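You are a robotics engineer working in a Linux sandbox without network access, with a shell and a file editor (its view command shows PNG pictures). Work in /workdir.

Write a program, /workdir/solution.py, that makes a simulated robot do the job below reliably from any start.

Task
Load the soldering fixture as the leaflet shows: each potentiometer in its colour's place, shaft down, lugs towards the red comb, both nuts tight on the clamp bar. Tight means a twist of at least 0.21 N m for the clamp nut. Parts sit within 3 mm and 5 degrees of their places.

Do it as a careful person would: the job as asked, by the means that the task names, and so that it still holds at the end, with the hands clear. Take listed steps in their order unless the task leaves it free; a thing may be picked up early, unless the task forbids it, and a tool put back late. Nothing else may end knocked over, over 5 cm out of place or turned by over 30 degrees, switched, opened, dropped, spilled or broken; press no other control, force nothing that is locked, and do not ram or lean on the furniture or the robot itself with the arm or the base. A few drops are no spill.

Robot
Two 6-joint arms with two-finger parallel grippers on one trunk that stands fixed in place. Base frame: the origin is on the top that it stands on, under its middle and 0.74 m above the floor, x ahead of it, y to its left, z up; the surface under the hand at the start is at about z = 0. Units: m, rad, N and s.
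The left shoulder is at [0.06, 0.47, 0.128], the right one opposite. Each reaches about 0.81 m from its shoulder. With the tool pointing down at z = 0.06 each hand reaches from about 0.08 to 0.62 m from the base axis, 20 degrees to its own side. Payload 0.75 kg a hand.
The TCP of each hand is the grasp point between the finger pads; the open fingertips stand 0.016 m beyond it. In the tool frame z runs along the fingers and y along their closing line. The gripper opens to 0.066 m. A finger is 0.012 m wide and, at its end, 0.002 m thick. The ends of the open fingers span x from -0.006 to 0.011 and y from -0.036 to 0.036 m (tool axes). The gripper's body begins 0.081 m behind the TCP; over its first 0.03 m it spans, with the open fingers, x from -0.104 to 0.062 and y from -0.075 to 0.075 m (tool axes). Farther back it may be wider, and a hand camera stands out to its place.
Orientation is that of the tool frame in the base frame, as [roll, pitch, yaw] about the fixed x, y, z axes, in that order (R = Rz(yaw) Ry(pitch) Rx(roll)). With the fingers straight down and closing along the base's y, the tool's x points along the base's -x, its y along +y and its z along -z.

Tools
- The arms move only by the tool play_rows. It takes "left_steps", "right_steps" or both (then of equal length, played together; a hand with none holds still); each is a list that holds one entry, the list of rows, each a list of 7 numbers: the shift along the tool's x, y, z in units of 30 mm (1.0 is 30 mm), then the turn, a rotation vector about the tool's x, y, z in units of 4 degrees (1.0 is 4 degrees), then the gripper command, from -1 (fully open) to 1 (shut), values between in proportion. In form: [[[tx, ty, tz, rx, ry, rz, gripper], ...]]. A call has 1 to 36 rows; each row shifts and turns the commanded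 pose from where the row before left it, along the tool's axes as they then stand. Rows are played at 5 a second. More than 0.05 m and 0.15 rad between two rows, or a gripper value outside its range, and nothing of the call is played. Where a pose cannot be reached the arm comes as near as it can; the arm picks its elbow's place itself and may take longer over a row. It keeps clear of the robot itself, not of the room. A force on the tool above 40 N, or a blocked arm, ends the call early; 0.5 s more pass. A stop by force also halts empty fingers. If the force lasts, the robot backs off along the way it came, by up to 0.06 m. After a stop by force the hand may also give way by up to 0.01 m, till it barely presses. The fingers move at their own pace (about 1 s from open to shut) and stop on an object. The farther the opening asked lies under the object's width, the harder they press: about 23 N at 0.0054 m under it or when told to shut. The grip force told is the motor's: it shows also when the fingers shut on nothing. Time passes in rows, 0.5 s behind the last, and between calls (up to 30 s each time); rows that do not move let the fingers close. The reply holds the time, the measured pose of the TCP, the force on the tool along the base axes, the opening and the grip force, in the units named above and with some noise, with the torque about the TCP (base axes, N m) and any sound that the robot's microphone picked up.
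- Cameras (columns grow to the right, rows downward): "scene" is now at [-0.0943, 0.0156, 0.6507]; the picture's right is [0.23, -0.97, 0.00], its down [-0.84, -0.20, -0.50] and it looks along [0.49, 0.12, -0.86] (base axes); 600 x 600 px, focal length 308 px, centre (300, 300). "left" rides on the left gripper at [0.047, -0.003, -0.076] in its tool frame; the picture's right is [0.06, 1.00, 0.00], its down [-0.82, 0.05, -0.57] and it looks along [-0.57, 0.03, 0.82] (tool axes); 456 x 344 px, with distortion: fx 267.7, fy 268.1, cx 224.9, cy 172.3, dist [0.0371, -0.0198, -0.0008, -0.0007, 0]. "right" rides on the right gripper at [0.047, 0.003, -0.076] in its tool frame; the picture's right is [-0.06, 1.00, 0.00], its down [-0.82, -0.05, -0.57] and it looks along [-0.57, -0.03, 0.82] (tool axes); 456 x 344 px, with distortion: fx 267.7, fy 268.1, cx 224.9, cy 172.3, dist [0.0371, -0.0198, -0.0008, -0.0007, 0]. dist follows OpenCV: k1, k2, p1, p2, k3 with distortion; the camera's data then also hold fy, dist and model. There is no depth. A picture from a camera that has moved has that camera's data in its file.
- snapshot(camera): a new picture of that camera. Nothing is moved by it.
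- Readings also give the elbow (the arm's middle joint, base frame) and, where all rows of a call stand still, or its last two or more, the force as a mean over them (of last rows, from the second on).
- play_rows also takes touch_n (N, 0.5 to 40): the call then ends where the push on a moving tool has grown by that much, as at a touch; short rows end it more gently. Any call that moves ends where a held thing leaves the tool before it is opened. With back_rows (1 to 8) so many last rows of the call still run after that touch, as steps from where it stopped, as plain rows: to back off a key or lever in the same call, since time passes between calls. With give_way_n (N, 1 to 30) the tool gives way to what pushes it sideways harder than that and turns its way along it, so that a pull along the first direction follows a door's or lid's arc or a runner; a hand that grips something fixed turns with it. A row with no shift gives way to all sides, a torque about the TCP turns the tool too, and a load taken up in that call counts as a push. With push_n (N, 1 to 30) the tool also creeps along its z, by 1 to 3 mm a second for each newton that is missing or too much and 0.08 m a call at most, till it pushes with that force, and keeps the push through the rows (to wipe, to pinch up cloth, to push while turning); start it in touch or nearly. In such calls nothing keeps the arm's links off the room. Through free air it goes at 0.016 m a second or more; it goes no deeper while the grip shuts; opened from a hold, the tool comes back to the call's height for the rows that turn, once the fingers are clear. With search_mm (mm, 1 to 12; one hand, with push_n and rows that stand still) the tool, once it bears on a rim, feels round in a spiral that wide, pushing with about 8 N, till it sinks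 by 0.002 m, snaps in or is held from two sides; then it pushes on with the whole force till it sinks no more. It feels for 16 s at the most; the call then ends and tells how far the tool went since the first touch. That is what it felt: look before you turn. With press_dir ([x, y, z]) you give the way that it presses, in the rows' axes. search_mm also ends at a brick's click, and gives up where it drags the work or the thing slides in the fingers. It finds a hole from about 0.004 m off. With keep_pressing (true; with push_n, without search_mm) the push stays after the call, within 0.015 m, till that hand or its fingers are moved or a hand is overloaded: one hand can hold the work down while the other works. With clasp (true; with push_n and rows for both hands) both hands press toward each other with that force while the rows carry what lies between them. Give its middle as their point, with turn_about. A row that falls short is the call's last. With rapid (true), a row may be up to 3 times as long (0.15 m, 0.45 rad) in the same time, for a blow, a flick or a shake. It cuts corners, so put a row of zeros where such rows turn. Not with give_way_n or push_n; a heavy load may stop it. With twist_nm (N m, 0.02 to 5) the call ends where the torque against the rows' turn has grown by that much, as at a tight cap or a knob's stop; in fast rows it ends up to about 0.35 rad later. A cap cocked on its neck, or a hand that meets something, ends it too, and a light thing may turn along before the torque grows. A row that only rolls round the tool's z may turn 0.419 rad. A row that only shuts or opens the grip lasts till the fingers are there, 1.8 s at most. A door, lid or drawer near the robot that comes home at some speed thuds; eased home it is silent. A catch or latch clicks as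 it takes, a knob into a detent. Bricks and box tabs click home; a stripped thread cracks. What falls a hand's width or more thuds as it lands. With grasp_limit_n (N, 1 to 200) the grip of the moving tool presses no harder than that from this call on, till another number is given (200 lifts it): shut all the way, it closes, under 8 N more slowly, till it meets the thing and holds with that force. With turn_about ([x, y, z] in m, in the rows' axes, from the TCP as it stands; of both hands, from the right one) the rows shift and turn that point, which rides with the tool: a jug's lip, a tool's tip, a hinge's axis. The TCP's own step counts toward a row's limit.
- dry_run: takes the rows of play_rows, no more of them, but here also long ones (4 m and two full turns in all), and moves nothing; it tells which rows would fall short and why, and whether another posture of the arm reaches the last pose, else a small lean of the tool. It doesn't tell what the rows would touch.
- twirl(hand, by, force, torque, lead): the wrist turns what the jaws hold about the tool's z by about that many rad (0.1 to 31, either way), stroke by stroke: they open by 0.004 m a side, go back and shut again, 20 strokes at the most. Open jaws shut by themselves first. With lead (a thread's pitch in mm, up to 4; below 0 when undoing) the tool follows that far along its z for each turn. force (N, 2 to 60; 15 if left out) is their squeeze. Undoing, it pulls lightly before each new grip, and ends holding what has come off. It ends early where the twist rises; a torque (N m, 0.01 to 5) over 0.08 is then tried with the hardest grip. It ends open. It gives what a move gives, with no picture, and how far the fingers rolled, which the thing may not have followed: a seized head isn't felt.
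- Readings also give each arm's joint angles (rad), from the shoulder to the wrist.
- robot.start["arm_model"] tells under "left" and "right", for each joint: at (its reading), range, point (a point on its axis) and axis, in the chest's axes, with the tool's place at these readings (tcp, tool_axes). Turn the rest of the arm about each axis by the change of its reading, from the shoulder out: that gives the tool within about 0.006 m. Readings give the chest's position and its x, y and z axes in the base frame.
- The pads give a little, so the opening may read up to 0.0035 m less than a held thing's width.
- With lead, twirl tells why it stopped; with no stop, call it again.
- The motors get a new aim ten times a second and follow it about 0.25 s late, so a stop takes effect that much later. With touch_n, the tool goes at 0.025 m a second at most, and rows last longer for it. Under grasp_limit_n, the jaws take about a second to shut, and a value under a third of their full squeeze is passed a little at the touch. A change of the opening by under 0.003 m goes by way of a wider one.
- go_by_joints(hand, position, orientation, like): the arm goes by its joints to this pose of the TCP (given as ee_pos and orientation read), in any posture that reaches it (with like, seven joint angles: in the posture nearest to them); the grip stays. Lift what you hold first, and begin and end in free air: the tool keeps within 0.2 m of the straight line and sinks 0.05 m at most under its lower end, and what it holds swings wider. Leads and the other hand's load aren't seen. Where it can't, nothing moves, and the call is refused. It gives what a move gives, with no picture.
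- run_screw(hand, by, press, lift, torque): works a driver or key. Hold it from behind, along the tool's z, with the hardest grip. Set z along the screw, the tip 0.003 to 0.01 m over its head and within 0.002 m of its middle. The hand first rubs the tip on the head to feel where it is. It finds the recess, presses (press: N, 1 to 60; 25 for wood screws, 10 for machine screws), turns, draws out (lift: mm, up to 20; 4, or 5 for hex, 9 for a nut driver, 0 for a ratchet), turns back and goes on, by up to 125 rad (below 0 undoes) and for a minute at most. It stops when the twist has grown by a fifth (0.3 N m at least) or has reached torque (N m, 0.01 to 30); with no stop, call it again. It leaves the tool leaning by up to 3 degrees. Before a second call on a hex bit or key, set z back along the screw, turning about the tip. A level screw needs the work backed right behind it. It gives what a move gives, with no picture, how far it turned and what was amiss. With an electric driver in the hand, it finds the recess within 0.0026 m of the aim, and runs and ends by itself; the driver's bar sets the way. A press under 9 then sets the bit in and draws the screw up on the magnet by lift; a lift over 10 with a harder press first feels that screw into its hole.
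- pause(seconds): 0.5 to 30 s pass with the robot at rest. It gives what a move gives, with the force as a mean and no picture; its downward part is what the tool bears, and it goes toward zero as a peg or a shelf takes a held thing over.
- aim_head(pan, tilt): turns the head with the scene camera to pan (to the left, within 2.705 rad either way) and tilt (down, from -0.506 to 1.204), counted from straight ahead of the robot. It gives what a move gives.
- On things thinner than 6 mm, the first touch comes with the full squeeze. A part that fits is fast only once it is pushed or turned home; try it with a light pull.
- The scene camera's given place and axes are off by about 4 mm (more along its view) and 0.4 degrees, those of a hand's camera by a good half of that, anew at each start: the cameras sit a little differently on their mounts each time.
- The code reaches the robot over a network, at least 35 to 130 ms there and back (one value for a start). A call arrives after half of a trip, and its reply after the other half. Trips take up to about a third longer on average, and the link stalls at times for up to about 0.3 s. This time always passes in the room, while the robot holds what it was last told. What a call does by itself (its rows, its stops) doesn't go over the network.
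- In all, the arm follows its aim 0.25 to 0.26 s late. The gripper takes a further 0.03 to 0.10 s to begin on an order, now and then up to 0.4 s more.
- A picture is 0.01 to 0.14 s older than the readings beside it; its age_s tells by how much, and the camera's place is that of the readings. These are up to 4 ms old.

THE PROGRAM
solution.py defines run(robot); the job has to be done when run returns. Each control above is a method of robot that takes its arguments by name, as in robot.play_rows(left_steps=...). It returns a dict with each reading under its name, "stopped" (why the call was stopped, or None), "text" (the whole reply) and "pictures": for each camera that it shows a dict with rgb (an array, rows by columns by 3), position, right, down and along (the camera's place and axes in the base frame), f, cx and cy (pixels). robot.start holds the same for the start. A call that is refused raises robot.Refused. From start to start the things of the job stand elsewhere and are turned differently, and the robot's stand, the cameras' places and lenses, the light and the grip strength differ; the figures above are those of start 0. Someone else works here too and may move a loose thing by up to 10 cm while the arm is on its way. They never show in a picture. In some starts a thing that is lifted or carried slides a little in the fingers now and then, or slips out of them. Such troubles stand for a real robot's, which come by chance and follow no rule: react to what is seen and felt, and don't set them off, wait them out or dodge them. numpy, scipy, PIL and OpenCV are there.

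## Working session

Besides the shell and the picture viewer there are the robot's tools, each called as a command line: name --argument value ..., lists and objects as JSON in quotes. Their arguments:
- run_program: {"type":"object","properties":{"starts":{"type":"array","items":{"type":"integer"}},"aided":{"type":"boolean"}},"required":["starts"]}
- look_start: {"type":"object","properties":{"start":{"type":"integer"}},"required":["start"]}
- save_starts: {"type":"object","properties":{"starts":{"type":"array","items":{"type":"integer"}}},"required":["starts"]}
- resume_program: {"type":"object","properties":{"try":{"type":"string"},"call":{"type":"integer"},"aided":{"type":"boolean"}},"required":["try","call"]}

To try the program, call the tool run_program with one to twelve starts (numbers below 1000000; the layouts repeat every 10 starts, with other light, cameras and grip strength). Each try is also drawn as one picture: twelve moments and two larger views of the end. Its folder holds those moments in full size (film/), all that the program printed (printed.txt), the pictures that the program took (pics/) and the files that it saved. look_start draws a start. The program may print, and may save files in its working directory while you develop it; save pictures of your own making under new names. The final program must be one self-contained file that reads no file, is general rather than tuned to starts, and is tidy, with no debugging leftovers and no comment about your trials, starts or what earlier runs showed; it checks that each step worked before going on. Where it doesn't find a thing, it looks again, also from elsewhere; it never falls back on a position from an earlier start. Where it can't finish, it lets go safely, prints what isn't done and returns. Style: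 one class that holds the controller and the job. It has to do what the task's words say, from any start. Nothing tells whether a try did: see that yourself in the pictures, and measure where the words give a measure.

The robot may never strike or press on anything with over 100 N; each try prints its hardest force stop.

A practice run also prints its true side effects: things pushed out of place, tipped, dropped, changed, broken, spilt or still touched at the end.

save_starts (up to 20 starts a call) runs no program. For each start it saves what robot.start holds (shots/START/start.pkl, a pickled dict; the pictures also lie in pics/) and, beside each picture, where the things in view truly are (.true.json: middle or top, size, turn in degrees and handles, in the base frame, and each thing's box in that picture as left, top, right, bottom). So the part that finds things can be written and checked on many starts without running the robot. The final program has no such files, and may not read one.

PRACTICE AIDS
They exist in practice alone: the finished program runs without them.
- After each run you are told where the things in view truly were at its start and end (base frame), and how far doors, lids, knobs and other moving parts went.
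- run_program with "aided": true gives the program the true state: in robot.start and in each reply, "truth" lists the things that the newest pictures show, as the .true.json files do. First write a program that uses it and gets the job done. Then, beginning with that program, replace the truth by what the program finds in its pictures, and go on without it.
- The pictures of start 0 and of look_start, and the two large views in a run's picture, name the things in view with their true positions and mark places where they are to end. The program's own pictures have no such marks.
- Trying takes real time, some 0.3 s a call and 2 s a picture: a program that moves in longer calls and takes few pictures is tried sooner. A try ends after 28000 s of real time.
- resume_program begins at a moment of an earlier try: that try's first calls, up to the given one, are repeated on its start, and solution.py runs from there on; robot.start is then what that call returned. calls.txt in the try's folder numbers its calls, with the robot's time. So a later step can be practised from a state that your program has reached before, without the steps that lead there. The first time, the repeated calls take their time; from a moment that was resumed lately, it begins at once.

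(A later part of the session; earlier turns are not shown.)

```bash
cd /workdir && cat src/50_handle.py
```

```text
    # ------------------------------------------------------------------ choosing how to move a part

    @staticmethod
    def other(hand):
        return "right" if hand == "left" else "left"

    def wide(self, name):
        """The opening with which the fingers pass a part's sides."""
        return (WIDTH[self.things[name].kind] + 11) * MM

    def strain(self, hand, tool, opening, room, rise=0.028):
        """The cost of coming down to a tool pose with the fingers this far open; infinite if that cannot be done."""
        least, gaps = np.array([5, 1, 2] if len(self.setbacks) < 2 else [0, -2, 1]) * MM, np.inf
        if lean_of(tool) > 56 * DEG or abs(tool[2, 1]) > 0.6:
            return np.inf
        for height in (0, rise):
            q = self.reach(hand, shift(z=height) @ tool)
            if q is None or np.any((gaps := np.minimum(gaps, self.gaps(hand, q, room, opening))) <= least):
                return np.inf
        tight, stretched = np.maximum(1 - gaps / (0.018, 0.005, 0.003), 0) @ (4, 5, 2), max(0.9 - q[2], 0) * 5
        return (lean_of(tool) / 0.4) ** 2 + tight + stretched + 0.1 * abs(q[5]) + self.whim(tool)

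    def holds(self, hand, name, pose, among, room, rise=0.028):
        """The cost of each grasp with which a hand can come down on a part at this pose."""
        ways = grasps(self.things[name].kind)
        costs = {k: self.strain(hand, pose @ ways[k].pose, self.wide(name), room, rise) + ways[k].cost for k in among}
        return {k: cost for k, cost in costs.items() if cost < np.inf}

    def pull(self, hand, name, room):
        """The shortest free way over the table that brings a part to where this arm can lift it, or None."""
        pose, body = self.pose(name), self.shapes[self.things[name].kind]
        if name != "nest" or self.radius(hand, pose) < LIFTING_REACH:
            return np.zeros(3)
        least = min(distance(pose, body, room[1]) - MM, 0.012)
        for length, angle in product(np.arange(0.02, 0.21, 0.02), np.arange(0, 360, 15) * DEG):
            way = length * np.array([np.cos(angle), np.sin(angle), 0])
            if self.radius(hand, shift(*way) @ pose) < LIFTING_REACH - 0.01 and all(
                    distance(shift(*share * way) @ pose, body, room[1]) > least for share in np.arange(1, 0, -0.008 / length)):
                return way
        return None

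    def takes(self, name, rooms):
        """For each hand the cost of each grasp that takes a part up; none for a hand that has farther to pull it."""
        among = range(len(grasps(self.things[name].kind)))
        found = {hand: self.holds(hand, name, self.pose(name), among, rooms[hand]) for hand in SIDE}
        ways = {hand: self.pull(hand, name, rooms[hand]) for hand in SIDE if found[hand]}
        lengths = {hand: np.linalg.norm(way) for hand, way in ways.items() if way is not None}
        return {hand: found[hand] if lengths.get(hand) == min(lengths.values(), default=0) else {} for hand in SIDE}

    def elbow_room(self, skip, height):
        """A function that tells how far points on the table are from all that stands higher than this."""
        cell, corner, free = 4 * MM, np.array([-0.3, -0.6]), np.ones((320, 300), np.uint8)
        for pose, body in self.bodies([*SIDE, *skip]) + self.scenery():
            for corners in (apply(pose, box(*spans.T)) for spans in body.boxes):
                if corners[:, 2].min() < 0.05 and corners[:, 2].max() > height:
                    cv2.fillConvexPoly(free, cv2.convexHull(np.int32((corners[:, :2] - corner) / cell)), 0)
        gaps = cv2.distanceTransform(free, cv2.DIST_L2, 5).T * cell
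        return lambda points: gaps[tuple(np.int32((points[..., :2] - corner) / cell).T)].T

    def spots(self, name, hand, skip=()):
        """Free poses on the table that this hand and the left one reach, the better ones first."""
        kind, room = self.things[name].kind, self.elbow_room([name, *skip], 0)
        places = np.array([(x, y, 0) for x, y in product(np.arange(0.05, 0.55, 0.012), np.arange(-0.25, 0.5, 0.012))])
        places = places[self.on_bench(places, 40)]
        radii = np.array([np.linalg.norm((places - self.arms[each].shoulder)[:, :2], axis=1) for each in ("left", hand)])
        strain = np.maximum(np.abs(radii - 0.42) - 0.11, 0).sum(axis=0) / 0.03
        if kind not in BARS:
            strain += np.maximum(0.15 - self.elbow_room([name], 0.07)(places), 0) / 0.03
            strain += (hand == "left") * np.maximum(0.2 - places[:, 1], 0) / 0.06
        if kind == "nest":
            spare = np.minimum(LIFTING_REACH - radii[0], LOWERING_REACH - radii[1])
            strain = np.where(spare > 0, np.maximum(0.05 - spare, 0) / 0.015, np.inf)
        turns, options = [np.eye(4)], []
        if kind in COLOURS:
            toppling = [spin(x=-115 * DEG)] * int(self.pose(name)[2, 2] < -0.5)
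            turns = [turn @ shift(*-BODY) for turn in pot_rests()[:-1] + toppling]
        rests = [shift(z=-self.lowest(kind, turn)) @ turn for turn in turns]
        for rest, yaw in product(rests, np.arange(0, 360, 10 if kind in BARS else 45) * DEG):
            outline = apply(spin(z=yaw) @ rest, self.shapes[kind].cloud[::5])
            gap = room(places[:, None] + outline).min(axis=1)
            cost = np.where(gap > 0.012, strain + np.maximum((0.03 if kind in BARS else 0.06) - gap, 0) / 0.01, np.inf)
            cost += self.random.random(len(cost))
            options += [(cost[k], shift(*places[k]) @ spin(z=yaw) @ rest) for k in np.argsort(cost)[:3] if cost[k] < np.inf]
        return [pose for _, pose in sorted(options, key=lambda option: option[0])]

    def plan(self, name, step, skip=()):
        """The next move of a part, or None: hand, grasp, and its seat or a spot on the table from which it gets on."""
        kind = self.things[name].kind
        ways = grasps(kind)
        rooms = {hand: self.room(hand, [name, *SIDE, *skip]) for hand in SIDE}
        takes = self.takes(name, rooms)
        steep = [k for k, way in enumerate(ways) if lean_of(way.pose) < step.lean * DEG + 0.01 and not way.cornerwise]
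        seats = [(2 * cost + self.awkwardness(step, seat @ ways[k].pose), k, seat) for seat in step.seats
                 for k, cost in self.holds("left", name, self.pose(step.base) @ seat, steep, rooms["left"], step.rise + 0.012).items()]
        direct = [(cost + takes["left"][k], k, seat) for cost, k, seat in seats if k in takes["left"]]
        if direct:
            _, k, seat = min(direct, key=lambda option: option[0])
            return SimpleNamespace(hand="left", grasp=ways[k], seat=seat, spot=None)
        stages = [{k: cost for cost, k, _ in sorted(seats, key=lambda option: -option[0])}]
        if kind in COLOURS:
            best = min((lean_of(ways[k].pose) for k in (*takes["left"], *takes["right"])), default=0)
            stages += [{k: 0 for k, way in enumerate(ways) if lean_of(way.pose) < best - gain * DEG} for gain in (55, 15, -180)]
        return next(filter(None, (self.stopover(name, takes, wanted, rooms, skip) for wanted in stages if seats)), None)

    def blocker(self, name, step):
        """A loose part that leaves no way for this one, or None."""
        ends = np.array([self.pose(name), self.pose(step.base) @ step.seats[0]])[:, :3, 3]
        skip = sorted(set(self.loose(*WIDTH)) - {name}, key=lambda each: np.linalg.norm(ends - self.pose(each)[:3, 3], axis=1).min())
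        if not self.plan(name, step, skip):
            return None
        return next((other for count, other in enumerate(skip, 1) if self.plan(name, step, skip[:count])), None)

    def stopover(self, name, takes, wanted, rooms, skip=()):
        """The best move of a part to a spot on the table, or None."""
        options = [option for hand in SIDE if takes[hand]
                   for option in islice(self.stopovers(name, hand, takes[hand], wanted, rooms, skip), 10)]
        if not options:
            return None
        _, hand, k, spot = min(options, key=lambda option: option[0])
        return SimpleNamespace(hand=hand, grasp=grasps(self.things[name].kind)[k], seat=None, spot=spot)

    def stopovers(self, name, hand, takes, wanted, rooms, skip):
        """Spots where a hand can leave a part so that the left one gets a wanted grasp: cost, hand, grasp, spot."""
        ways = grasps(self.things[name].kind)
        for rank, spot in enumerate(self.spots(name, hand, skip)):
            onward = [k for k in wanted if lean_of(spot @ ways[k].pose) < 56 * DEG]
            if onward and (puts := self.holds(hand, name, spot, takes, rooms[hand])):
                if again := self.holds("left", name, spot, onward, rooms["left"]):
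                    k = min(puts, key=lambda k: puts[k] + takes[k])
                    later = min(again[j] + wanted[j] for j in again) - 1.5 * np.log(len(again))
                    yield puts[k] + takes[k] + later + 0.03 * rank, hand, k, spot

    @staticmethod
    def awkwardness(step, tool):
        """The camera best looks to the left: the other hand watches a bar's right end, and a nut gets a whole stroke."""
        return 4 * (1 - tool[0, 0]) if step.kind == "nut" else 2.0 * (step.kind in BARS and tool[0, 0] < 0)

    # ------------------------------------------------------------------ taking and leaving a part

    def confirm(self, hand, name):
        """Checks from just above that a part still lies where it was, and refines that."""
        kind = self.things[name].kind
        self.loosen(name, in_units([0.4, 0.4, 0.2, 0.2, 0.2, 0.3]))
        views = [self.view(camera) for camera in ([hand, "scene"] if kind in BARS else [hand])]
        if self.look(views, name).get(name, 0) < 0.62:
            self.things[name].examined = False
            raise RuntimeError(f"the {kind} part has been moved")

    def shut_on(self, hand, kind, cornerwise=False):
        self.grip(hand, 0)
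        if not -4.5 < self.arms[hand].opening / MM - WIDTH[kind] < (7 if cornerwise else 1.5):
            raise RuntimeError(f"the fingers did not shut on the {kind} part")

    def pick(self, hand, name, grasp):
        """Takes a part and lifts it a little."""
        kind = self.things[name].kind
        self.park(self.other(hand))
        self.travel(hand, shift(z=0.028) @ self.pose(name) @ grasp.pose, self.wide(name))
        self.confirm(hand, name)
        key, pose = inverse(grasp.pose) @ grasp.pinch, self.pose(name)
        if (way := self.pull(hand, name, self.room(hand, [name]))) is None:
            raise RuntimeError(f"the {kind} part lies too far out")
        if np.linalg.norm((pose @ grasp.pinch - self.tool(hand) @ key)[:2, 3]) > 2.5 * MM:
            self.line(hand, shift(z=0.024) @ pose @ grasp.pose)
        self.line(hand, shift(z=1 * MM) @ pose @ grasp.pose)
        if (self.tool(hand) @ key - pose @ grasp.pinch)[2, 3] > 5 * MM:
            raise RuntimeError(f"the fingers met something above the {kind} part")
        if self.settle(hand, key, pose @ grasp.pinch, [0.5, 0.35, 0.5, 0.7, 0.7, 0.7]) > 4.5 * MM:
            raise RuntimeError(f"the fingers did not get round the {kind} part")
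        self.shut_on(hand, kind, grasp.cornerwise)
        pinch = inverse(self.tool(hand)) @ pose @ grasp.pinch
        squared = frame(pinch[:3, 3] * (1, 0, 1), (0, turn_of(pinch)[1], 0))
        self.put(name, kind, squared @ inverse(grasp.pinch), [0] * 6, hand)
        self.things[name].pinch = grasp.pinch
        self.loosen(name, in_units([0.7, 0.25, 0.5, 0.3, 0.8, 0.3]), grasp.pinch)
        if way.any():
            self.line(hand, shift(*way) @ self.tool(hand), 0.006, touching=True)
        threaded = kind not in COLOURS and self.on_fixture(name)
        self.line(hand, shift(z=max(0.028, threaded * ((STUD_TOP + 8) * MM - self.lowest(kind, pose)))) @ self.tool(hand))

    def carrying(self, name, pose):
        """The tool pose at which a held part has this pose."""
        return pose @ inverse(self.local_pose(name))

    def check_load(self, name, cameras, swing=0.5):
        """Measures a held part, which may have slid or swung (degrees) in the fingers, and the things about it."""
        thing, views, held = self.things[name], [self.view(camera) for camera in cameras], self.local_pose(name)
        self.loosen(name, in_units([2 if thing.kind in BARS else 0.25, 0.05, 0.25, 0.05, swing, 0.05]), thing.pinch)
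        match = self.look(views, name).get(name, 0)
        change = twist_of(inverse(held @ thing.pinch) @ self.local_pose(name) @ thing.pinch) / in_units([1.2] * 3 + [2.5] * 3)
        if match < 0.75 or (thing.kind in COLOURS and np.abs(change).max() > 1):
            before = self.belief()
            self.loosen(name, in_units([5, 0.3, 4, 0.5, 6, 0.5]), thing.pinch)
            if (wider := self.fit(views, [name], [name]).get(name, 0)) < match + (0.08 if match < 0.75 else -0.02):
                self.come_back(before)
            if max(match, wider) < self.MATCH:
                raise RuntimeError(f"the {thing.kind} part has shifted in the fingers")

    def release(self, name, pose):
        """Lets go of a part that rests at this pose and lifts the hand off it."""
        hand, kind = self.things[name].hand, self.things[name].kind
        self.grip(hand, self.wide(name))
        self.put(name, kind, pose, [1.5, 1.5, 0.2, 0.2, 0.2, 1])
        self.line(hand, shift(z=0.028) @ self.tool(hand))

    def lower(self, name, pose):
        """Sets a held part down on what bears it at this pose. Returns how far above that it stays."""
        hand = self.things[name].hand
        for beyond in (1.2, 3, 5):
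            self.line(hand, self.carrying(name, shift(z=-beyond * MM) @ pose), 0.005, touching=True)
            height = (self.pose(name) - pose)[2, 3]
            if height < 0.6 * MM or self.arms[hand].push > self.TOUCH:
                break
        return height

    def put_down(self, name, spot):
        """Sets a held part on the table."""
        hand, kind = self.things[name].hand, self.things[name].kind
        self.travel(hand, self.carrying(name, shift(z=0.03) @ spot))
        self.check_load(name, [hand, "scene"] if kind in BARS else [hand])
        self.line(hand, self.carrying(name, shift(z=5 * MM) @ spot))
        self.settle(hand, self.local_pose(name), shift(z=4 * MM) @ spot, [3, 3, 2, 0.7, 0.7, 0.7])
        if self.lower(name, spot) > 4 * MM:
            raise RuntimeError(f"the {kind} part met something on its way down")
        self.release(name, shift(*(self.pose(name) - spot)[:2, 3]) @ spot)

    def move_aside(self, name):
        """Takes a loose part that is in the way to a free spot."""
        if name in self.unexamined():
            self.examine(name)
        rooms = {hand: self.room(hand, [name, *SIDE]) for hand in SIDE}
        any_way = dict.fromkeys(range(len(grasps(self.things[name].kind))), 0)
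        if not (move := self.stopover(name, self.takes(name, rooms), any_way, rooms)):
            return self.grab(name)
        self.pick(move.hand, name, move.grasp)
        self.put_down(name, move.spot)

    def grab(self, name):
        """Sets aside a potentiometer that no exact grasp reaches, taken in any way that the fingers get round it."""
        kind, pose, options = self.things[name].kind, self.pose(name), []
        if kind not in COLOURS:
            raise RuntimeError(f"no hand can move the {kind} part")
        for hand, (middle, opening) in product(SIDE, ((BODY, 0.028), (BODY, 0.04), ((0, -0.005, 0.018), 0.05))):
            room, place = self.room(hand, SIDE), (*apply(pose, middle)[:2], apply(pose, BODY)[2] + 2.5 * MM)
            for heading, lean, tilt in product(range(0, 360, 15), range(-50, 51, 10), range(-30, 31, 15)):
                tool = tool_down(place, heading * DEG, lean * DEG) @ spin(x=tilt * DEG) @ shift(-2.6 * MM, 0, -12.5 * MM)
                options.append((self.strain(hand, tool, opening, room) + 100 * opening + abs(tilt) / 10, hand, tool, opening))
        cost, hand, tool, opening = min(options, key=lambda option: option[0])
        if cost == np.inf:
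            raise RuntimeError(f"no hand can get at a {kind} potentiometer")
        self.park(self.other(hand))
        self.travel(hand, shift(z=0.028) @ tool, opening)
        self.line(hand, tool, 0.008)
        self.settle(hand, np.eye(4), tool, [1, 1, 0.7, 2, 2, 2])
        self.grip(hand, 0)
        self.put(name, kind, inverse(self.tool(hand)) @ pose, [0] * 6, hand)
        self.recover()

    def set_aside(self, name):
        """Gets rid of a held part whose pose in the fingers is in doubt: feels it down onto a free spot, else where it is."""
        hand, kind = self.things[name].hand, self.things[name].kind
        self.lift(hand, max((0.1 if name in BARS else 0.078) - self.pose(name)[2, 3], 5 * MM))
        room, opening = self.room(hand), max(self.wide(name), self.arms[hand].opening + 0.011)

        def clear(tool):
            joints = [self.reach(hand, shift(z=height) @ tool) for height in (0, 0.03)]
            return all(q is not None and np.all(self.gaps(hand, q, room, opening) > (0.01, 0.005, 0.001)) for q in joints)

        tools = sorted((self.carrying(name, spot) for spot in self.spots(name, hand)), key=lambda tool: lean_of(tool) > 45 * DEG)
        for tool in islice(filter(clear, tools), 3):
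            with suppress(RuntimeError):
                self.travel(hand, shift(z=0.03) @ tool)
                break
        start = self.tool(hand)
        for depth in np.arange(0.004, self.lowest(kind, self.pose(name)) + 0.004, 0.004):
            if self.arms[hand].push < self.TOUCH:
                self.line(hand, shift(z=-depth) @ start, 0.005, touching=True)
        self.grip(hand, opening)
        self.forget(name)

    # ------------------------------------------------------------------ fitting a part

    def insert(self, name, step, seat):
        """Brings a held part over its pins or hole, dips it till it goes in and, but for a nut, lowers it to its seat."""
        cameras, tolerance = ["left"], [0.3, 0.3, 1.2, 0.7, 0.7, 0.7]

        def at(height, aside=(0, 0)):
            return shift(*aside, step.rise + height * MM) @ self.pose(step.base) @ seat

        self.travel("left", self.carrying(name, at(14)))
        if step.kind in BARS:
            cameras, tolerance = ["left", "right", "scene"], [0.3, 0.3, 1.2, 0.6, 0.25, 0.12]
            end = apply(at(0), (STUD_X * MM * seat[0, 0], 0, 0))
            self.face("right", end, 0.17, range(30, 151, 15), (30, 20, 40, 50), [name, "plate", "nest", "comb"])
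        self.check_load(name, cameras)
        for attempt in range(9):
            aside = attempt // 3 * 0.8 * MM * np.array([np.cos(2.4 * attempt), np.sin(2.4 * attempt)])
            self.line("left", self.carrying(name, at(5, aside)), 0.005)
            self.check_load(name, cameras, swing=2.5 if attempt else 0.5)
            self.settle("left", self.local_pose(name), at(2.5, aside), tolerance)
            dip = 4 if step.kind == "nut" else 6 if step.kind in BARS else 5
            self.line("left", self.carrying(name, at(-dip, aside)), 0.003, touching=True)
            if self.went_in(name, at(0), cameras) and (step.kind == "nut" or self.lower(name, self.pose(step.base) @ seat) < 6 * MM):
                return
            self.line("left", self.carrying(name, at(10)), 0.005, touching=True)
        raise RuntimeError(f"{step.label} did not go in")

    def went_in(self, name, entry, cameras):
        """Whether a dipped part has entered: a nut its thread, a potentiometer its hole, a bar both its pins."""
        miss = (self.pose(name) - entry)[:3, 3] / MM
        if self.things[name].kind == "nut":
            return np.hypot(*miss[:2]) < 1.6 and self.catch_thread()
        if name in BARS and miss[2] < -2.6:
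            self.check_load(name, cameras, swing=1.5)
            return apply(inverse(entry) @ self.pose(name), np.outer(ENDS, (STUD_X, 0, 0)) * MM)[:, 2].max() < -2.2 * MM
        return miss[2] < -2.6 and self.arms["left"].push < 1.2 * self.TOUCH

    def sits(self, name, step, seat):
        """Whether a part is on a step's seat, as far as is known."""
        error = twist_of(inverse(self.pose(step.base) @ seat) @ self.pose(name))
        return np.all(np.abs(error) < in_units([2, 2, 2.2, 4, 4, 4.3]))

    def note_seated(self, name, step, seat):
        """Notes a part as on a step's seat, within the play that it has there."""
        spread = [0.5, 0.5, 1, 1.5, 1.5, 2] if step.kind in COLOURS else [0.4, 0.4, 0.5, 0.5, 0.15, 0.2]
        self.put(name, step.kind, self.pose(step.base) @ seat, spread)
        self.things[name].seated = self.things[name].examined = True
        step.part, step.seat = name, seat

    def unseat(self, step):
        """Notes that a step's part has to be looked at and loaded again."""
        self.things[step.part].seated = self.things[step.part].examined = step.done = False
        step.part = None

    def seat(self, name, step, seat):
        """Lets go of a part on its seat and checks how it sits."""
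        self.release(name, self.pose(step.base) @ seat)
        self.note_seated(name, step, seat)
        if self.look([self.view("left")], name).get(name, 0) < self.MATCH or not self.sits(name, step, seat):
            self.unseat(step)
            raise RuntimeError(f"{step.label} does not sit right")

    # ------------------------------------------------------------------ the nuts

    def catch_thread(self):
        """Gives a nut that is pressed on its stud a first stroke, and tries it with a light pull."""
        before = self.arms["left"].aim[5]
        self.roll("left", self.STROKE / 2)
        pressed = self.tool("left")
        self.line("left", shift(z=4.5 * MM) @ pressed, 0.003, touching=True)
        caught = (self.tool("left") - pressed)[2, 3] < 2 * MM or self.arms["left"].push < -2.5 * self.TOUCH
        if not caught:
            self.lift("left", 4 * MM)
            self.roll("left", before)
        return caught

    def note_nut(self, name, step, height):
        """Notes a nut as standing on its stud, this far above the clamp bar."""
        step.part, step.seat = name, step.seats[0]
        self.put(name, "nut", self.pose(step.base) @ step.seat @ shift(z=height), [0.4, 0.4, 1, 0.3, 0.3, 0.05])
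        self.things[name].seated = True

    def start_nut(self, name, step):
        """Notes a nut as having had its first stroke."""
        step.turned = self.STROKE
        self.note_nut(name, step, step.rise - 0.002)

    def drop_nut(self, step):
        """Notes that a nut is not on its stud after all."""
        self.forget(step.part)
        step.part = None
        for each in self.todo:
            each.done &= each is not step and each.kind != "twist"

    def nut_height(self, step):
        return (inverse(self.pose(step.base) @ step.seat) @ self.pose(step.part))[2, 3]

    def round_nut(self, step, above=0.0, heading=None):
        """The tool pose with the fingers round a nut on its stud, by default rolled as they are."""
        x, y = -self.tool("left")[:2, 0]
        centre = apply(self.pose(step.base) @ step.seat, (0, 0, self.nut_height(step) + 0.021 + above))
        return tool_down(centre, np.arctan2(y, x) if heading is None else heading)

    def visit_nut(self, step):
        """Brings the open fingers over a nut on its stud and checks that the camera sees it there."""
        self.park("right")
        self.travel("left", self.round_nut(step, 0.028, -90 * DEG), self.wide(step.part))
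        self.note_nut(step.part, step, self.nut_height(step))
        if self.look([self.view("left")], step.part).get(step.part, 0) < self.MATCH:
            self.drop_nut(step)
            raise RuntimeError(f"{step.label} is not on its stud")

    def grip_nut(self, step, turn):
        """Rolls the open fingers back for a turn of so many rad, well above the clamp bar, and shuts them on the nut."""
        self.line("left", self.round_nut(step, 0.006))
        self.roll("left", -turn / 2)
        self.line("left", self.round_nut(step, 0.001), 0.005)
        if self.settle("left", np.eye(4), self.round_nut(step), [0.7, 0.7, 1.2, 1, 1, 10]) > 4 * MM:
            raise RuntimeError(f"the fingers did not get round {step.label}")
        self.shut_on("left", "nut")

    def run_down(self, step):
        """Spins a nut down, stroke by stroke, till it is a turn or two above the clamp bar."""
        while step.turned < 2 * np.pi * (step.rise - 0.0026) / PITCH:
            self.grip_nut(step, self.STROKE)
            step.turned += self.STROKE
            self.roll("left", self.STROKE / 2)
            self.grip("left", self.wide(step.part))
            self.note_nut(step.part, step, self.nut_height(step) - PITCH * self.STROKE / (2 * np.pi))
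        self.lift("left", 0.028)

    def feel_stroke(self):
        """Turns a gripped nut in small steps. True once the wrist feels it tight; where the nut pries the fingers
        apart, they pass on no more, and less twist will do."""
        arm = self.arms["left"]
        narrowest, most = arm.opening, 0
        for angle in np.arange(arm.aim[5] + 0.22, self.STROKE / 2, 0.22):
            self.roll("left", angle)
            narrowest, most = min(narrowest, arm.opening), max(most, arm.twist)
            pried = (arm.opening - narrowest) / MM
            if most > self.TORQUE * (0.7 if pried > 0.8 else 0.83 if pried > 0.2 else 1):
                return True
            if narrowest < (WIDTH["nut"] - 3.3) * MM:
                break
        return False

    def tighten(self, step):
        """Turns a nut that has been run down till it is tight on the clamp bar. Returns how far the wrist rolled."""
        self.visit_nut(step)
        self.note_nut(step.part, step, 0)
        for strokes in range(7):
            self.grip_nut(step, self.STROKE)
            tight = self.feel_stroke()
            self.grip("left", self.wide(step.part))
            if tight:
                return (strokes + 0.5) * self.STROKE + self.arms["left"].aim[5]
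        raise RuntimeError(f"{step.label} does not get tight")

    def tighten_both(self, nuts):
        """Tightens the nuts in turn till one stays as it is. The first tips the bar, so it is eased for the second."""
        self.tighten(nuts[0])
        self.grip_nut(nuts[0], -self.EASING)
        self.roll("left", -self.EASING / 2)
        self.grip("left", self.wide(nuts[0].part))
        for count in range(1, 8):
            self.lift("left", 0.028)
            if self.tighten(nuts[count % 2]) < 1.2 and count > 2:
                return self.lift("left", 0.028)
        raise RuntimeError("the nuts do not stay tight")
```

```bash
cd /workdir && cat src/60_job.py; cat dev.py; cat full.py; cat build.py
```

```text
    # ------------------------------------------------------------------ the job

    @staticmethod
    def steps():
        """The leaflet's steps: the part, what it sits on and how, the height at which it enters, the tool's most lean."""
        def step(label, kind, base, place, rise, yaws=(0,), lean=30):
            seats = [frame(np.multiply(place, MM), (0, 0, yaw * DEG)) for yaw in yaws]
            return SimpleNamespace(label=label, kind=kind, base=base, seats=seats, rise=rise * MM, lean=lean,
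                                   part=None, seat=None, turned=0, done=False)
        clamp_seat, stud = NEST_TOP + POT_TOP - SHAFT, STUD_TOP - PLATE_TOP
        nut_seat = clamp_seat + CLAMP_TOP
        listed = [step("the nest bar", "nest", "plate", (0, 0, PLATE_TOP), stud),
                  step("the comb", "comb", "plate", (0, PIN_Y, PLATE_TOP), PIN_TOP - PLATE_TOP, (0, 180))]
        listed += [step(f"the {colour} potentiometer for place {k + 1}", colour, "nest", (x, 0, NEST_TOP - SHAFT), SHAFT, lean=50)
                   for colour in COLOURS for k, x in enumerate(PLACES_X) if PLACE_COLOURS[k] == colour]
        listed.append(step("the clamp bar", "clamp", "nest", (0, 0, clamp_seat), stud - clamp_seat, (0, 180)))
        left, right = (step(f"the {side} nut", "nut", "nest", (-s * STUD_X, 0, nut_seat), stud - nut_seat, range(0, 360, 90), 0)
                       for side, s in SIDE.items())
        return listed + [left, right, SimpleNamespace(label="tightening the nuts", kind="twist", nuts=(right, left), done=False)]

    def open_step(self):
        return next((step for step in self.todo if not step.done), None)

    def find_fixture(self):
        """Finds the fixture and all about it, if need be with the arms out of the way and the head turned."""
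        start = self.note(self.robot.start)
        for hand in SIDE:
            self.fit_fingers(self.make_view(hand, start["pictures"][hand]))
        view = self.make_view("scene", start["pictures"]["scene"])
        gazes = [(0.25, 0.85), (-0.15, 1.05), (0.65, 1.05), (0.25, 1.05)]
        while not self.find_block(view, "plate"):
            if not gazes:
                raise RuntimeError("the fixture's plate is not in sight")
            self.park_both()
            pan, tilt = gazes.pop()
            self.note(self.robot.aim_head(pan=pan, tilt=tilt))
            view = self.view("scene")
        self.put("plate", "plate", self.pose("plate"), [0] * 6)
        self.find_leaflet(view)
        self.find_block(view, "rack")
        self.park_both()
        self.survey()

    def loose(self, *kinds):
        return [name for name in self.named(*kinds) if not self.things[name].seated]

    def tries(self, name):
        """How often a part has been gone for where it lies."""
        return sum(np.linalg.norm(place - self.pose(name)[:2, 3]) < 0.03 for place in self.tried)

    def choose(self, kind):
        """The loose part of a kind to take next: one that lies on the fixture, else one little tried and near."""
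        if not self.loose(kind):
            self.seek(kind)
        name = min(self.loose(kind), key=lambda name: (self.tries(name) - 2 * self.on_fixture(name),
                                                       np.linalg.norm((self.pose(name) - self.tool("left"))[:2, 3])))
        self.tried.append(self.pose(name)[:2, 3])
        return name

    def fetch(self, step):
        """Takes up a part for a step, by way of the table if it must be turned over or handed across."""
        name = None
        for _ in range(10):
            if name not in self.things:
                name = self.choose(step.kind)
            if name in self.unexamined():
                self.examine(name)
            if move := self.plan(name, step):
                self.pick(move.hand, name, move.grasp)
                if move.spot is None:
                    return name, move.seat
                self.put_down(name, move.spot)
            elif not (other := self.blocker(name, step)):
                self.grab(name)
            elif other in self.unexamined():
                self.examine(other)
            elif self.things[other].kind == step.kind and not self.tries(other):
                name = other
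            else:
                self.move_aside(other)
        raise RuntimeError(f"{step.label} does not come to hand")

    def adopt(self, step):
        """Takes a loose part that a close look shows to sit on this step's seat as loaded."""
        for name in self.loose(step.kind):
            if name in self.things and self.on_fixture(name):
                if name in BARS:
                    self.loosen(name, in_units([1.5, 1.5, 3, 3, 1, 0.5]))
                    self.look_along(name)
                else:
                    self.examine(name)
                for seat in step.seats:
                    if self.sits(name, step, seat):
                        self.note_seated(name, step, seat)
                        return True
        return False

    def load(self, step):
        """Does one step, or what is left of it."""
        if step.kind == "nut" and step.part:
            self.visit_nut(step)
        elif step.kind == "nut" or not self.adopt(step):
            name, seat = self.fetch(step)
            self.insert(name, step, seat)
            if step.kind == "nut":
                self.start_nut(name, step)
                self.grip("left", self.wide(name))
            else:
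                self.seat(name, step, seat)
        if step.kind == "nut":
            self.run_down(step)
        step.done = True

    def look_along(self, name=None):
        """Looks along the fixture from close by; returns each thing's best matching share."""
        self.park("right")
        best = Counter()
        for x in (-95, 0, 95):
            self.face("left", apply(self.pose("plate"), (x * MM, 0, 0.04)), 0.16, (0, -30, 30, -60), skip=list(self.things))
            best |= self.look([self.view("left")], name)
        return best

    def inspect(self, *kinds):
        """The steps of these kinds whose parts, seen from close by, do not sit right."""
        steps = [step for step in self.todo if step.kind in kinds]
        for step in steps:
            self.note_seated(step.part, step, step.seat)
        best = self.look_along()
        return [step for step in steps if best[step.part] < self.MATCH or not self.sits(step.part, step, step.seat)]

    def on_fixture(self, name):
        x, y, _ = apply(inverse(self.pose("plate")) @ self.pose(name), self.shapes[self.things[name].kind].cloud).T / MM
        return np.any((np.abs(x) < 158) & (-76 < y) & (y < 22))

    def clear_fixture(self, step):
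        """Takes loose parts that have come to lie on the fixture, and that this step has no use for, to the table."""
        for name in self.loose(*set(WIDTH) - {step.kind}):
            if name in self.things and self.on_fixture(name):
                self.move_aside(name)

    def free_hand(self, hand):
        """After a trouble: opens an empty hand, sets down what a hand still holds, and lifts it clear."""
        arm, name = self.arms[hand], self.load_of(hand)
        if name and arm.opening < 5 * MM:
            self.forget(name)
        elif name:
            self.set_aside(name)
        if arm.grip > 0.99:
            self.grip(hand, max(arm.opening + 0.008, 0.025))
        if (low := 0.11 - self.tool(hand)[2, 3]) > 0:
            self.lift(hand, low)

    def recover(self):
        """Frees both hands and looks over the bench anew."""
        self.note(self.robot.pause(seconds=1))
        for hand in SIDE:
            self.free_hand(hand)
        self.park_both()
        self.survey()

    def advance(self):
        """Does the next thing that is open."""
        step = self.open_step()
        if self.uncalibrated:
            self.calibrate(self.uncalibrated[0])
            self.uncalibrated.pop(0)
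        elif step.kind == "twist":
            self.tighten_both(step.nuts)
            step.done = True
        elif step.kind == "clamp" and (wrong := self.inspect(*COLOURS)):
            for step in wrong:
                self.unseat(step)
            raise RuntimeError(f"{step.label} does not sit right")
        else:
            self.clear_fixture(step)
            self.load(step)

    def work(self):
        """The whole job. A trouble is met by freeing the hands, looking again and going on from what is found."""
        troubles, upset = defaultdict(list), False
        self.find_fixture()
        while self.open_step() and len(self.setbacks) < 10:
            try:
                if upset:
                    self.recover()
                upset = False
                self.advance()
            except (RuntimeError, self.robot.Refused) as trouble:
                print("trouble:", trouble)
                troubles[sum(step.done for step in self.todo)].append(self.goal)
                upset = True
            self.setbacks = troubles[sum(step.done for step in self.todo)]
        if not self.open_step():
            for step in self.inspect("clamp", "nut"):
                step.done = False

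    def finish(self):
        """Leaves the hands empty and clear, and tells what is not done."""
        for action, hand in product((self.free_hand, self.park), ("right", "left")):
            try:
                action(hand)
            except (RuntimeError, self.robot.Refused) as trouble:
                print("trouble:", trouble)
        undone = dict.fromkeys(step.label for step in self.todo if not step.done)
        print("Not done: " + ", ".join(undone) if undone else "The fixture is loaded and both nuts are tight.")


def run(robot):
    loader = FixtureLoader(robot)
    try:
        loader.work()
    except (RuntimeError, robot.Refused) as trouble:
        print("trouble:", trouble)
    loader.finish()

# ---------------------------------------------------------------- development only
import pickle, time, os, traceback, functools
np.set_printoptions(precision=2, suppress=True, linewidth=200)
class Recorder:
    def __init__(self, robot, start=None, calls=0):
        self._r = robot; self.log = []; self.start = start or robot.start; self.Refused = robot.Refused; self.calls = calls; self.t = 0; self.last = robot.start; self.slip = None
    def __getattr__(self, name):
        f = getattr(self._r, name)
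        def call(**k):
            self.calls += 1; hit = False
            if name == 'play_rows' and self.slip and self.slip[0] + '_steps' in k:
                hand, when, width = self.slip; rows = [list(x) for x in k[hand + '_steps'][0]]; i = max(int((when - self.t) / 0.2), 0)
                if i < len(rows) and rows[i][6] > 0.99:
                    rows = (rows + [[0] * 6 + [1]] * 8)[:i + 7][-36:] if i + 7 <= 36 else rows[:29] + [[0] * 6 + [1]] * 7; i = len(rows) - 7
                    for x in rows[i:i + 3]: x[6] = 1 - 2 * (width + 0.0015) / 0.066
                    for x in rows[i + 4:]: x[:6] = [0] * 6
                    k = {hand + '_steps': [rows]}; hit = True; self.slip = None
            try: r = f(**k)
            except self.Refused as e:
                self.log.append((name, k, {'refused': str(e)})); print('REFUSED', name, e); raise
            if hit: r = dict(r, stopped='FAULT: the held thing left the tool'); print('FAULT at', r[hand + '_ee_pos'], r[hand + '_opening'])
            self.t = r.get('t', self.t)
            if 't' in r: self.last = r
            if r.get('stopped') or name == 'twirl' or 'sound' in r.get('text', '') or 'heard' in r.get('text', ''):
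                print('   !!', name, [l for l in r['text'].splitlines() if not l.startswith(('left_', 'right_', 'chest', 'head', 'left joints', 'right joints'))])
            self.log.append((name, k, r)); return r
        return call
    def save(self):
        pickle.dump((self.start, self.log), open('log.pkl', 'wb'))
def overlay(L, view, sc=2):
    im = cv2.resize((255*(view.rgb.clip(0,255)/255)**0.7).astype(np.uint8)[...,::-1], None, fx=sc, fy=sc, interpolation=cv2.INTER_CUBIC)
    for e in L.edges:
        if e.view is view:
            for i, p in enumerate(e.pixel):
                ok = e.trust[i] > 0.2 and abs(e.miss[i]) < e.rough[i]
                cv2.circle(im, tuple(np.int32(((p+.5)*sc-.5)*16).tolist()), 12, (0,255,0) if ok else (0,0,255), -1, cv2.LINE_AA, 4)
    return im
def mm(T): 
    t = twist_of(T); return ' '.join(f'{v:.2f}' for v in np.r_[t[:3]*1e3, t[3:]/DEG])
class Dev(FixtureLoader):
    fits = 0
    def say(self, *a): print(f'[{self.robot.calls} {self.robot.t:.0f}s]', *a, flush=True)
    def view(self, camera):
        v = super().view(camera); v.call = self.robot.calls; return v
    def fit(self, views, names, *s):
        before = {h: self.tool(h) for h in SIDE}; loc = {n: self.local_pose(n) for n in names if self.things[n].hand}
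        m = super().fit(views, names, *s); self.fits += 1
        cams = [v.camera for v in views]
        self.say('  fit', self.fits, cams, {k: round(float(x), 2) for k, x in m.items()},
                 *[f'd{h[0]} {mm(inverse(before[h]) @ self.tool(h))}' for h in SIDE if h in cams],
                 *[f'| in hand {mm(inverse(p) @ self.local_pose(n))}' for n, p in loc.items() if 'finger' not in n])
        for v in views: cv2.imwrite(f'f{self.fits:03d}_{v.camera}.jpg', overlay(self, v), [cv2.IMWRITE_JPEG_QUALITY, 88])
        return m
    def glide(self, hand, path, touching=False):
        super().glide(hand, path, touching)
        self.say('  glide', hand[0], len(path), 'touch' if touching else '', 'dq', (self.arms[hand].q - path[-1])*1e3, 'miss mm', ((self.tool(hand) - self.tool(hand, path[-1]))[:3, 3])*1e3, 'F', self.robot.last[hand + '_wrist_force'])
    def settle(self, hand, key, goal, tolerance):
        r = super().settle(hand, key, goal, tolerance); self.say(' settled', mm(inverse(goal) @ self.tool(hand) @ key)); return r
    def line(self, hand, pose, pace=0.012, touching=False):
        super().line(hand, pose, pace, touching); n = self.load_of(hand)
        if touching and n: self.say(' touched', n, mm(inverse(pose @ self.local_pose(n)) @ self.pose(n)), 'z', round(self.pose(n)[2, 3]*1e3, 1), 'push', self.arms[hand].push)
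    def release(self, name, pose):
        self.say('release', name, mm(inverse(pose) @ self.pose(name))); super().release(name, pose)
    def grip(self, hand, opening):
        super().grip(hand, opening); self.say('  grip', hand, opening, self.arms[hand].opening, self.robot.last[hand + '_grip_force'])
    def plan(self, name, step, skip=()):
        t = time.time(); m = super().plan(name, step, skip)
        if m is None or skip: self.say('plan', name, skip, bool(m), round(time.time() - t, 1)); return m
        self.to_seat = m.spot is None
        self.say('plan', name, mm(self.pose(name)), m.hand, 'grasp', mm(m.grasp.pose), 'seat' if m.spot is None else 'spot ' + mm(m.spot), round(time.time() - t, 1)); return m
    def route(self, hand, goal, margin, scatter):
        t = time.time(); r = super().route(hand, goal, margin, scatter)
        self.say('  route', hand, margin, r and len(r), self.tool(hand, goal)[:3, 3]*1e3, goal, round(time.time() - t, 1)); return r
    faults = None
    def shut_on(self, hand, kind, cornerwise=False):
        super().shut_on(hand, kind, cornerwise)
        if self.faults and self.faults.get(kind) and getattr(self, 'to_seat', 0) and self.tool(hand)[2, 3] < 0.05:
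            self.robot.slip = (hand, self.robot.t + self.faults[kind].pop(0), self.arms[hand].opening + 0.0008)
    def went_in(self, name, entry, cameras):
        self.robot.slip = None; return super().went_in(name, entry, cameras)
    def checkpoint(self, tag):
        d = {k: v for k, v in self.__dict__.items() if k not in ('robot', 'shapes', 'surface', 'edges')}
        pickle.dump((self.robot.start, self.robot.calls, d), open(f'cp_{self.robot.calls}.pkl', 'wb')); self.say('CHECKPOINT', tag, self.robot.calls)
    def advance(self):
        self.checkpoint('advance %d' % sum(s.done for s in self.todo)); self.robot.save(); super().advance()
    def recover(self):
        self.checkpoint('recover'); self.robot.save(); super().recover()
    def find_fixture(self):
        if 'plate' not in self.things: super().find_fixture()
    def blocker(self, name, step):
        r = super().blocker(name, step); self.say('BLOCKER', name, r); return r
    def catch_thread(self):
        r = super().catch_thread(); self.say('CATCH', r); return r
    def feel_stroke(self):
        n = len(self.robot.log); r = super().feel_stroke()
        self.say('STROKE', r, ' '.join('%.2f/%.1f' % (x['left_wrist_torque'][2], x['left_opening']*1e3) for _, _, x in self.robot.log[n:])); return r
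    def sits(self, name, step, seat):
        r = super().sits(name, step, seat); self.say('SITS', name, r, mm(inverse(self.pose(step.base) @ seat) @ self.pose(name))); return r
    def survey(self):
        super().survey(); self.say('SURVEY', {n: (self.pose(n)[:3, 3]*1e3).round().tolist() for n, t in self.things.items() if not t.seated})
    def identify(self, views, name):
        r = super().identify(views, name); self.say('identify', name, r, mm(self.pose(name))); return r
def revive(robot, path):
    start, calls, d = pickle.load(open(path, 'rb')); R = Recorder(robot, start, calls); L = Dev(R); L.__dict__.update(d); return L
def run(robot):
    import sys, contextlib
    with open('out.txt', 'w') as f, contextlib.redirect_stdout(f):
        L = revive(robot, RESUME(robot) if callable(RESUME) else RESUME) if RESUME else Dev(Recorder(robot))
        try: experiment(L)
        except Exception: print(traceback.format_exc())
        L.robot.save()
    print(''.join(l[:110].rstrip() + '\n' for l in open('out.txt') if l.startswith(('trouble', 'Not done', 'The fix', 'Traceback', 'REFUSED', 'FAULT')))[-700:])
RESUME=None
def experiment(L):
    print('wall',time.strftime('%X'))
    try: L.work()
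    except (RuntimeError, L.robot.Refused) as e: print('trouble:',e)
    L.finish();print('wall',time.strftime('%X'))
import sys,glob
s=''.join(open(f).read() for f in sorted(glob.glob('/workdir/src/[0-9]*.py')))
for f in sys.argv[1:]: s+='\n'+open(f).read()
compile(s,'s','exec');open('/workdir/solution.py','w').write(s)
```

```bash
cd /workdir && cat bt0.py drop1.py ho1.py cpl.py ed.py ff4.py; cat tile2.py sc.py
```

```text
exec(open('cpl.py').read())
import re,ast,time
def case(run,label='nest'):
    txt=open(f'runs/{run}/out.txt').read()
    cps=[int(x) for x in re.findall(rf'CHECKPOINT close {label} (\d+)',txt)];truth=ast.literal_eval(re.findall(r'FAULT TRUTH (.*)',txt)[-1])[0]
    log=pickle.load(open(f'runs/{run}/log.pkl','rb'))[1]
    L=load(run,cps[-1])
    for t in L.things.values():
        if t.kind not in COLOURS: t.examined=True
    if label in L.things: L.forget(label)
    def at(i):
        for j in range(i-1,-1,-1):
            if 'left_joint angles' in log[j][2]: L.note(log[j][2]);break
        cam=log[i-1][1]['camera'];return L.make_view(cam,log[i-1][2]['pictures'][cam])
    sc=[i+1 for i,(n,k,r) in enumerate(log) if n=='snapshot' and k['camera']=='scene'][-1]
    return L,at,sc,cps,truth
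if __name__=='__main__':
  for s in range(12):
    L,at,sc,cps,truth=case(f'044_start{s}');v=at(sc);print(s,truth);t=time.time()
    for kind,h in (('nest',22),('nest',36),('nest',55),('nest',75),('blank',35)):
        score,p=L.best_pattern(v,kind,h*MM,['plate']);print('   ',kind,h,round(score,2),mm(p))
    print(time.time()-t)
RESUME=None
def attempt(L,f,*a):
    try: f(*a); return True
    except (RuntimeError, L.robot.Refused) as e: print('trouble:',e); return False
def closeups(L,label):
    t=L.robot.snapshot(camera='scene')['truth'];t=t['things'] if isinstance(t,dict) else t;t=[x for x in t if label in x['name']]
    print('FAULT TRUTH',[(x['centre'],x['yaw'],x['tilt'],x['foot_top_z']) for x in t])
    for x in t[:1]:
        c=np.array(x['centre']);a=x['yaw']*DEG
        for s in (-0.09,0.09):
            p=c+s*np.array([np.cos(a),np.sin(a),0])
            if attempt(L,lambda: L.face('left',p,0.19,skip=list(L.things))):
                v=L.view('left');L.look([v]);L.checkpoint('close '+label)
    L.park_both()
def experiment(L):
    rng=np.random.default_rng(int(abs(L.robot.start['pictures']['scene']['position'][0])*1e6))
    L.find_fixture();L.advance();L.advance()
    L.faults={'nest':[rng.uniform(5,17)]}
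    for i in range(3):
        if attempt(L,L.advance): break
        attempt(L,L.recover)
        if not L.faults['nest']: break
    closeups(L,'nest')
RESUME=None
def experiment(L):
    L.find_fixture()
    for yaw,s,e,lean in ((90,-1,1,20),(90,-1,1,35),(90,1,1,35),(0,-1,1,0),(0,-1,1,35)):
        B=frame((0.24,0.02,0.17),(0,0,yaw*DEG));T={}
        for hand,t,a in (('left',s,e),('right',-s,-e)):
            for heading in (0,180):
                l=-lean*a*(1 if heading==0 else -1)
                P=B@spin(x=t*45*DEG)@tool_down(((0.02 if hand=='left' else 0.16)*a,0,0.005),heading*DEG,l*DEG)@shift(z=-0.009)
                if L.reach(hand,P) is not None: T[hand]=P;print(hand,heading,L.reach(hand,P));break
        if len(T)<2: print('none',yaw,s,e,lean);continue
        try:
            L.park('right');L.travel('left',T['left'],0.022);L.travel('right',T['right'],0.039)
        except RuntimeError as x: print('trouble',x);continue
        d=L.tool('right')[:3,:3].T@B[:3,0]*e*0.005/0.03
        r=L.robot.dry_run(right_steps=[[[*d.tolist(),0,0,0,L.arms['right'].grip]]*36])
        print('FAULT',yaw,s,e,lean,'apart',(inverse(B)@L.tool('left'))[0,3]-(inverse(B)@L.tool('right'))[0,3]);print(r['text'][:900])
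        L.view('scene')
    L.park_both()
import pickle,sys,glob,numpy as np
from types import SimpleNamespace
src=''.join(open(f).read() for f in sorted(glob.glob('/workdir/src/[0-9]*.py')))
open('/workdir/built.py','w').write(src)
exec(compile(src,'/workdir/built.py','exec'))
np.set_printoptions(precision=2,suppress=True,linewidth=200)
def mm(T):
    t=twist_of(T);return ' '.join(f'{v:.1f}' for v in np.r_[t[:3]*1e3,t[3:]/DEG])
def load(run,cp):
    start,calls,d=pickle.load(open(glob.glob(f'/workdir/runs/{run}/cp_{cp}.pkl')[0],'rb'))
    L=FixtureLoader(SimpleNamespace(start=start));d.pop("tries",0);d.__setitem__("setbacks",[]) if isinstance(d["setbacks"],int) else 0;L.__dict__.update(d);return L
def sub(f,a,b,n=1):
    f='/workdir/src/'+f if '/' not in f else f
    s=open(f).read();assert a in s,(f,a);open(f,'w').write(s.replace(a,b) if n==0 else s.replace(a,b,n))

def cut(f,a,b,new):
    f='/workdir/src/'+f;s=open(f).read();i=s.index(a);j=s.index(b,i) if b else len(s);open(f,'w').write(s[:i]+new+s[j:])
exec(open('/workdir/ff.py').read().split("if __name__")[0])
KIND={'nest bar':'nest','clamp bar':'clamp','lead comb':'comb','green potentiometer':'green','blue potentiometer':'blue','clamp nut':'nut','potentiometer rack':'rack'}
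for i,(n,get) in enumerate(starts()):
    if i%2!=int(sys.argv[1]): continue
    start=get();L=FixtureLoader(SimpleNamespace(start=start));L.note(start);v=L.make_view('scene',start['pictures']['scene']);L.random=np.random.default_rng(n)
    s,p=L.best_pattern(v,'plate',np.arange(-130,-50,2)*DEG);out=[]
    if not L.find_block(v,'plate'): print(n,'NO PLATE',s);continue
    sh=L.share(L.edges);f=L.pose('plate');d=np.linalg.norm((f-p)[:2,3])*1e3
    if d>3 or sh<.9 or s<.55: out.append(f'plate score {s:.2f} moved {d:.0f} share {sh:.2f}')
    L.put("plate", "plate", L.pose("plate"), [0] * 6);L.find_leaflet(v);L.find_block(v,'rack');L.view=lambda c:v;L.survey()
    T=frame((*PL[n%10],0),(0,0,-np.pi/2))@inverse(L.pose('plate'));left=set(L.named(*WIDTH,'rack'))
    for t in truth(n):
        if k:=KIND.get(t['name']):
            c=[(np.linalg.norm((apply(T@L.pose(m),(0,0,0))-t['centre'])[:2])*1e3,m) for m in left if L.things[m].kind==k]
            e,m=min(c,default=(999,0))
            if e>40: out.append(f"miss {k}{np.round(t['centre'][:2],2)}"+(' (covered)' if L.hidden(L.eye(v)[:3,3],np.array([t['centre']]),list(L.things))[0] else ''));continue
            left.remove(m)
            if k not in COLOURS:
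                dy=wrap(yaw_of(T@L.pose(m))-t['yaw']*DEG)/DEG;dy=dy if k=='nest' else 0 if k=='nut' else (dy+90)%180-90
                if e>7 or abs(dy)>2.5: out.append(f'OFF {k} {e:.0f} {dy:.0f}')
    out+=[f"FALSE {m}{(T@L.pose(m))[:2,3]}" for m in left]
    out=[o for o in out if 'covered' not in o]
    if out: print(n,'; '.join(out),flush=True)
import sys,cv2,numpy as np
# tile2.py cols run:call[:camera] ...  raw pictures by call number
import pickle,functools
@functools.lru_cache(1)
def lg(run): return pickle.load(open(f'runs/{run}/log.pkl','rb'))[1]
cols=int(sys.argv[1]);ims=[]
for a in sys.argv[2:]:
    run,c=a.split(':');run=run.replace('_','_start');p=lg(run)[int(c)-1][2]['pictures'];p=next(iter(p.values()))
    im=cv2.resize((255*(p['rgb']/255)**0.7).astype(np.uint8)[...,::-1],(456,344),interpolation=cv2.INTER_AREA);cv2.putText(im,a,(5,15),0,0.5,(0,255,255),1);ims.append(im)
while len(ims)%cols: ims.append(ims[0]*0)
cv2.imwrite('tmp.jpg',np.vstack([np.hstack(ims[i:i+cols]) for i in range(0,len(ims),cols)]))
import sys,cv2,numpy as np,pickle
# sc.py cols run ... : the last scene picture of each run, cropped about the fixture
cols=int(sys.argv[1]);ims=[]
for a in sys.argv[2:]:
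    log=pickle.load(open(f'runs/{a.replace("_","_start")}/log.pkl','rb'))[1]
    p=[r['pictures']['scene'] for n,k,r in log if n=='snapshot' and k['camera']=='scene'][-1]
    im=cv2.resize(p['rgb'][190:430,150:450,::-1],None,fx=1.4,fy=1.4,interpolation=cv2.INTER_CUBIC);cv2.putText(im,a,(5,15),0,0.5,(0,255,255),1);ims.append(im)
while len(ims)%cols: ims.append(ims[0]*0)
cv2.imwrite('tmp.jpg',np.vstack([np.hstack(ims[i:i+cols]) for i in range(0,len(ims),cols)]))
```

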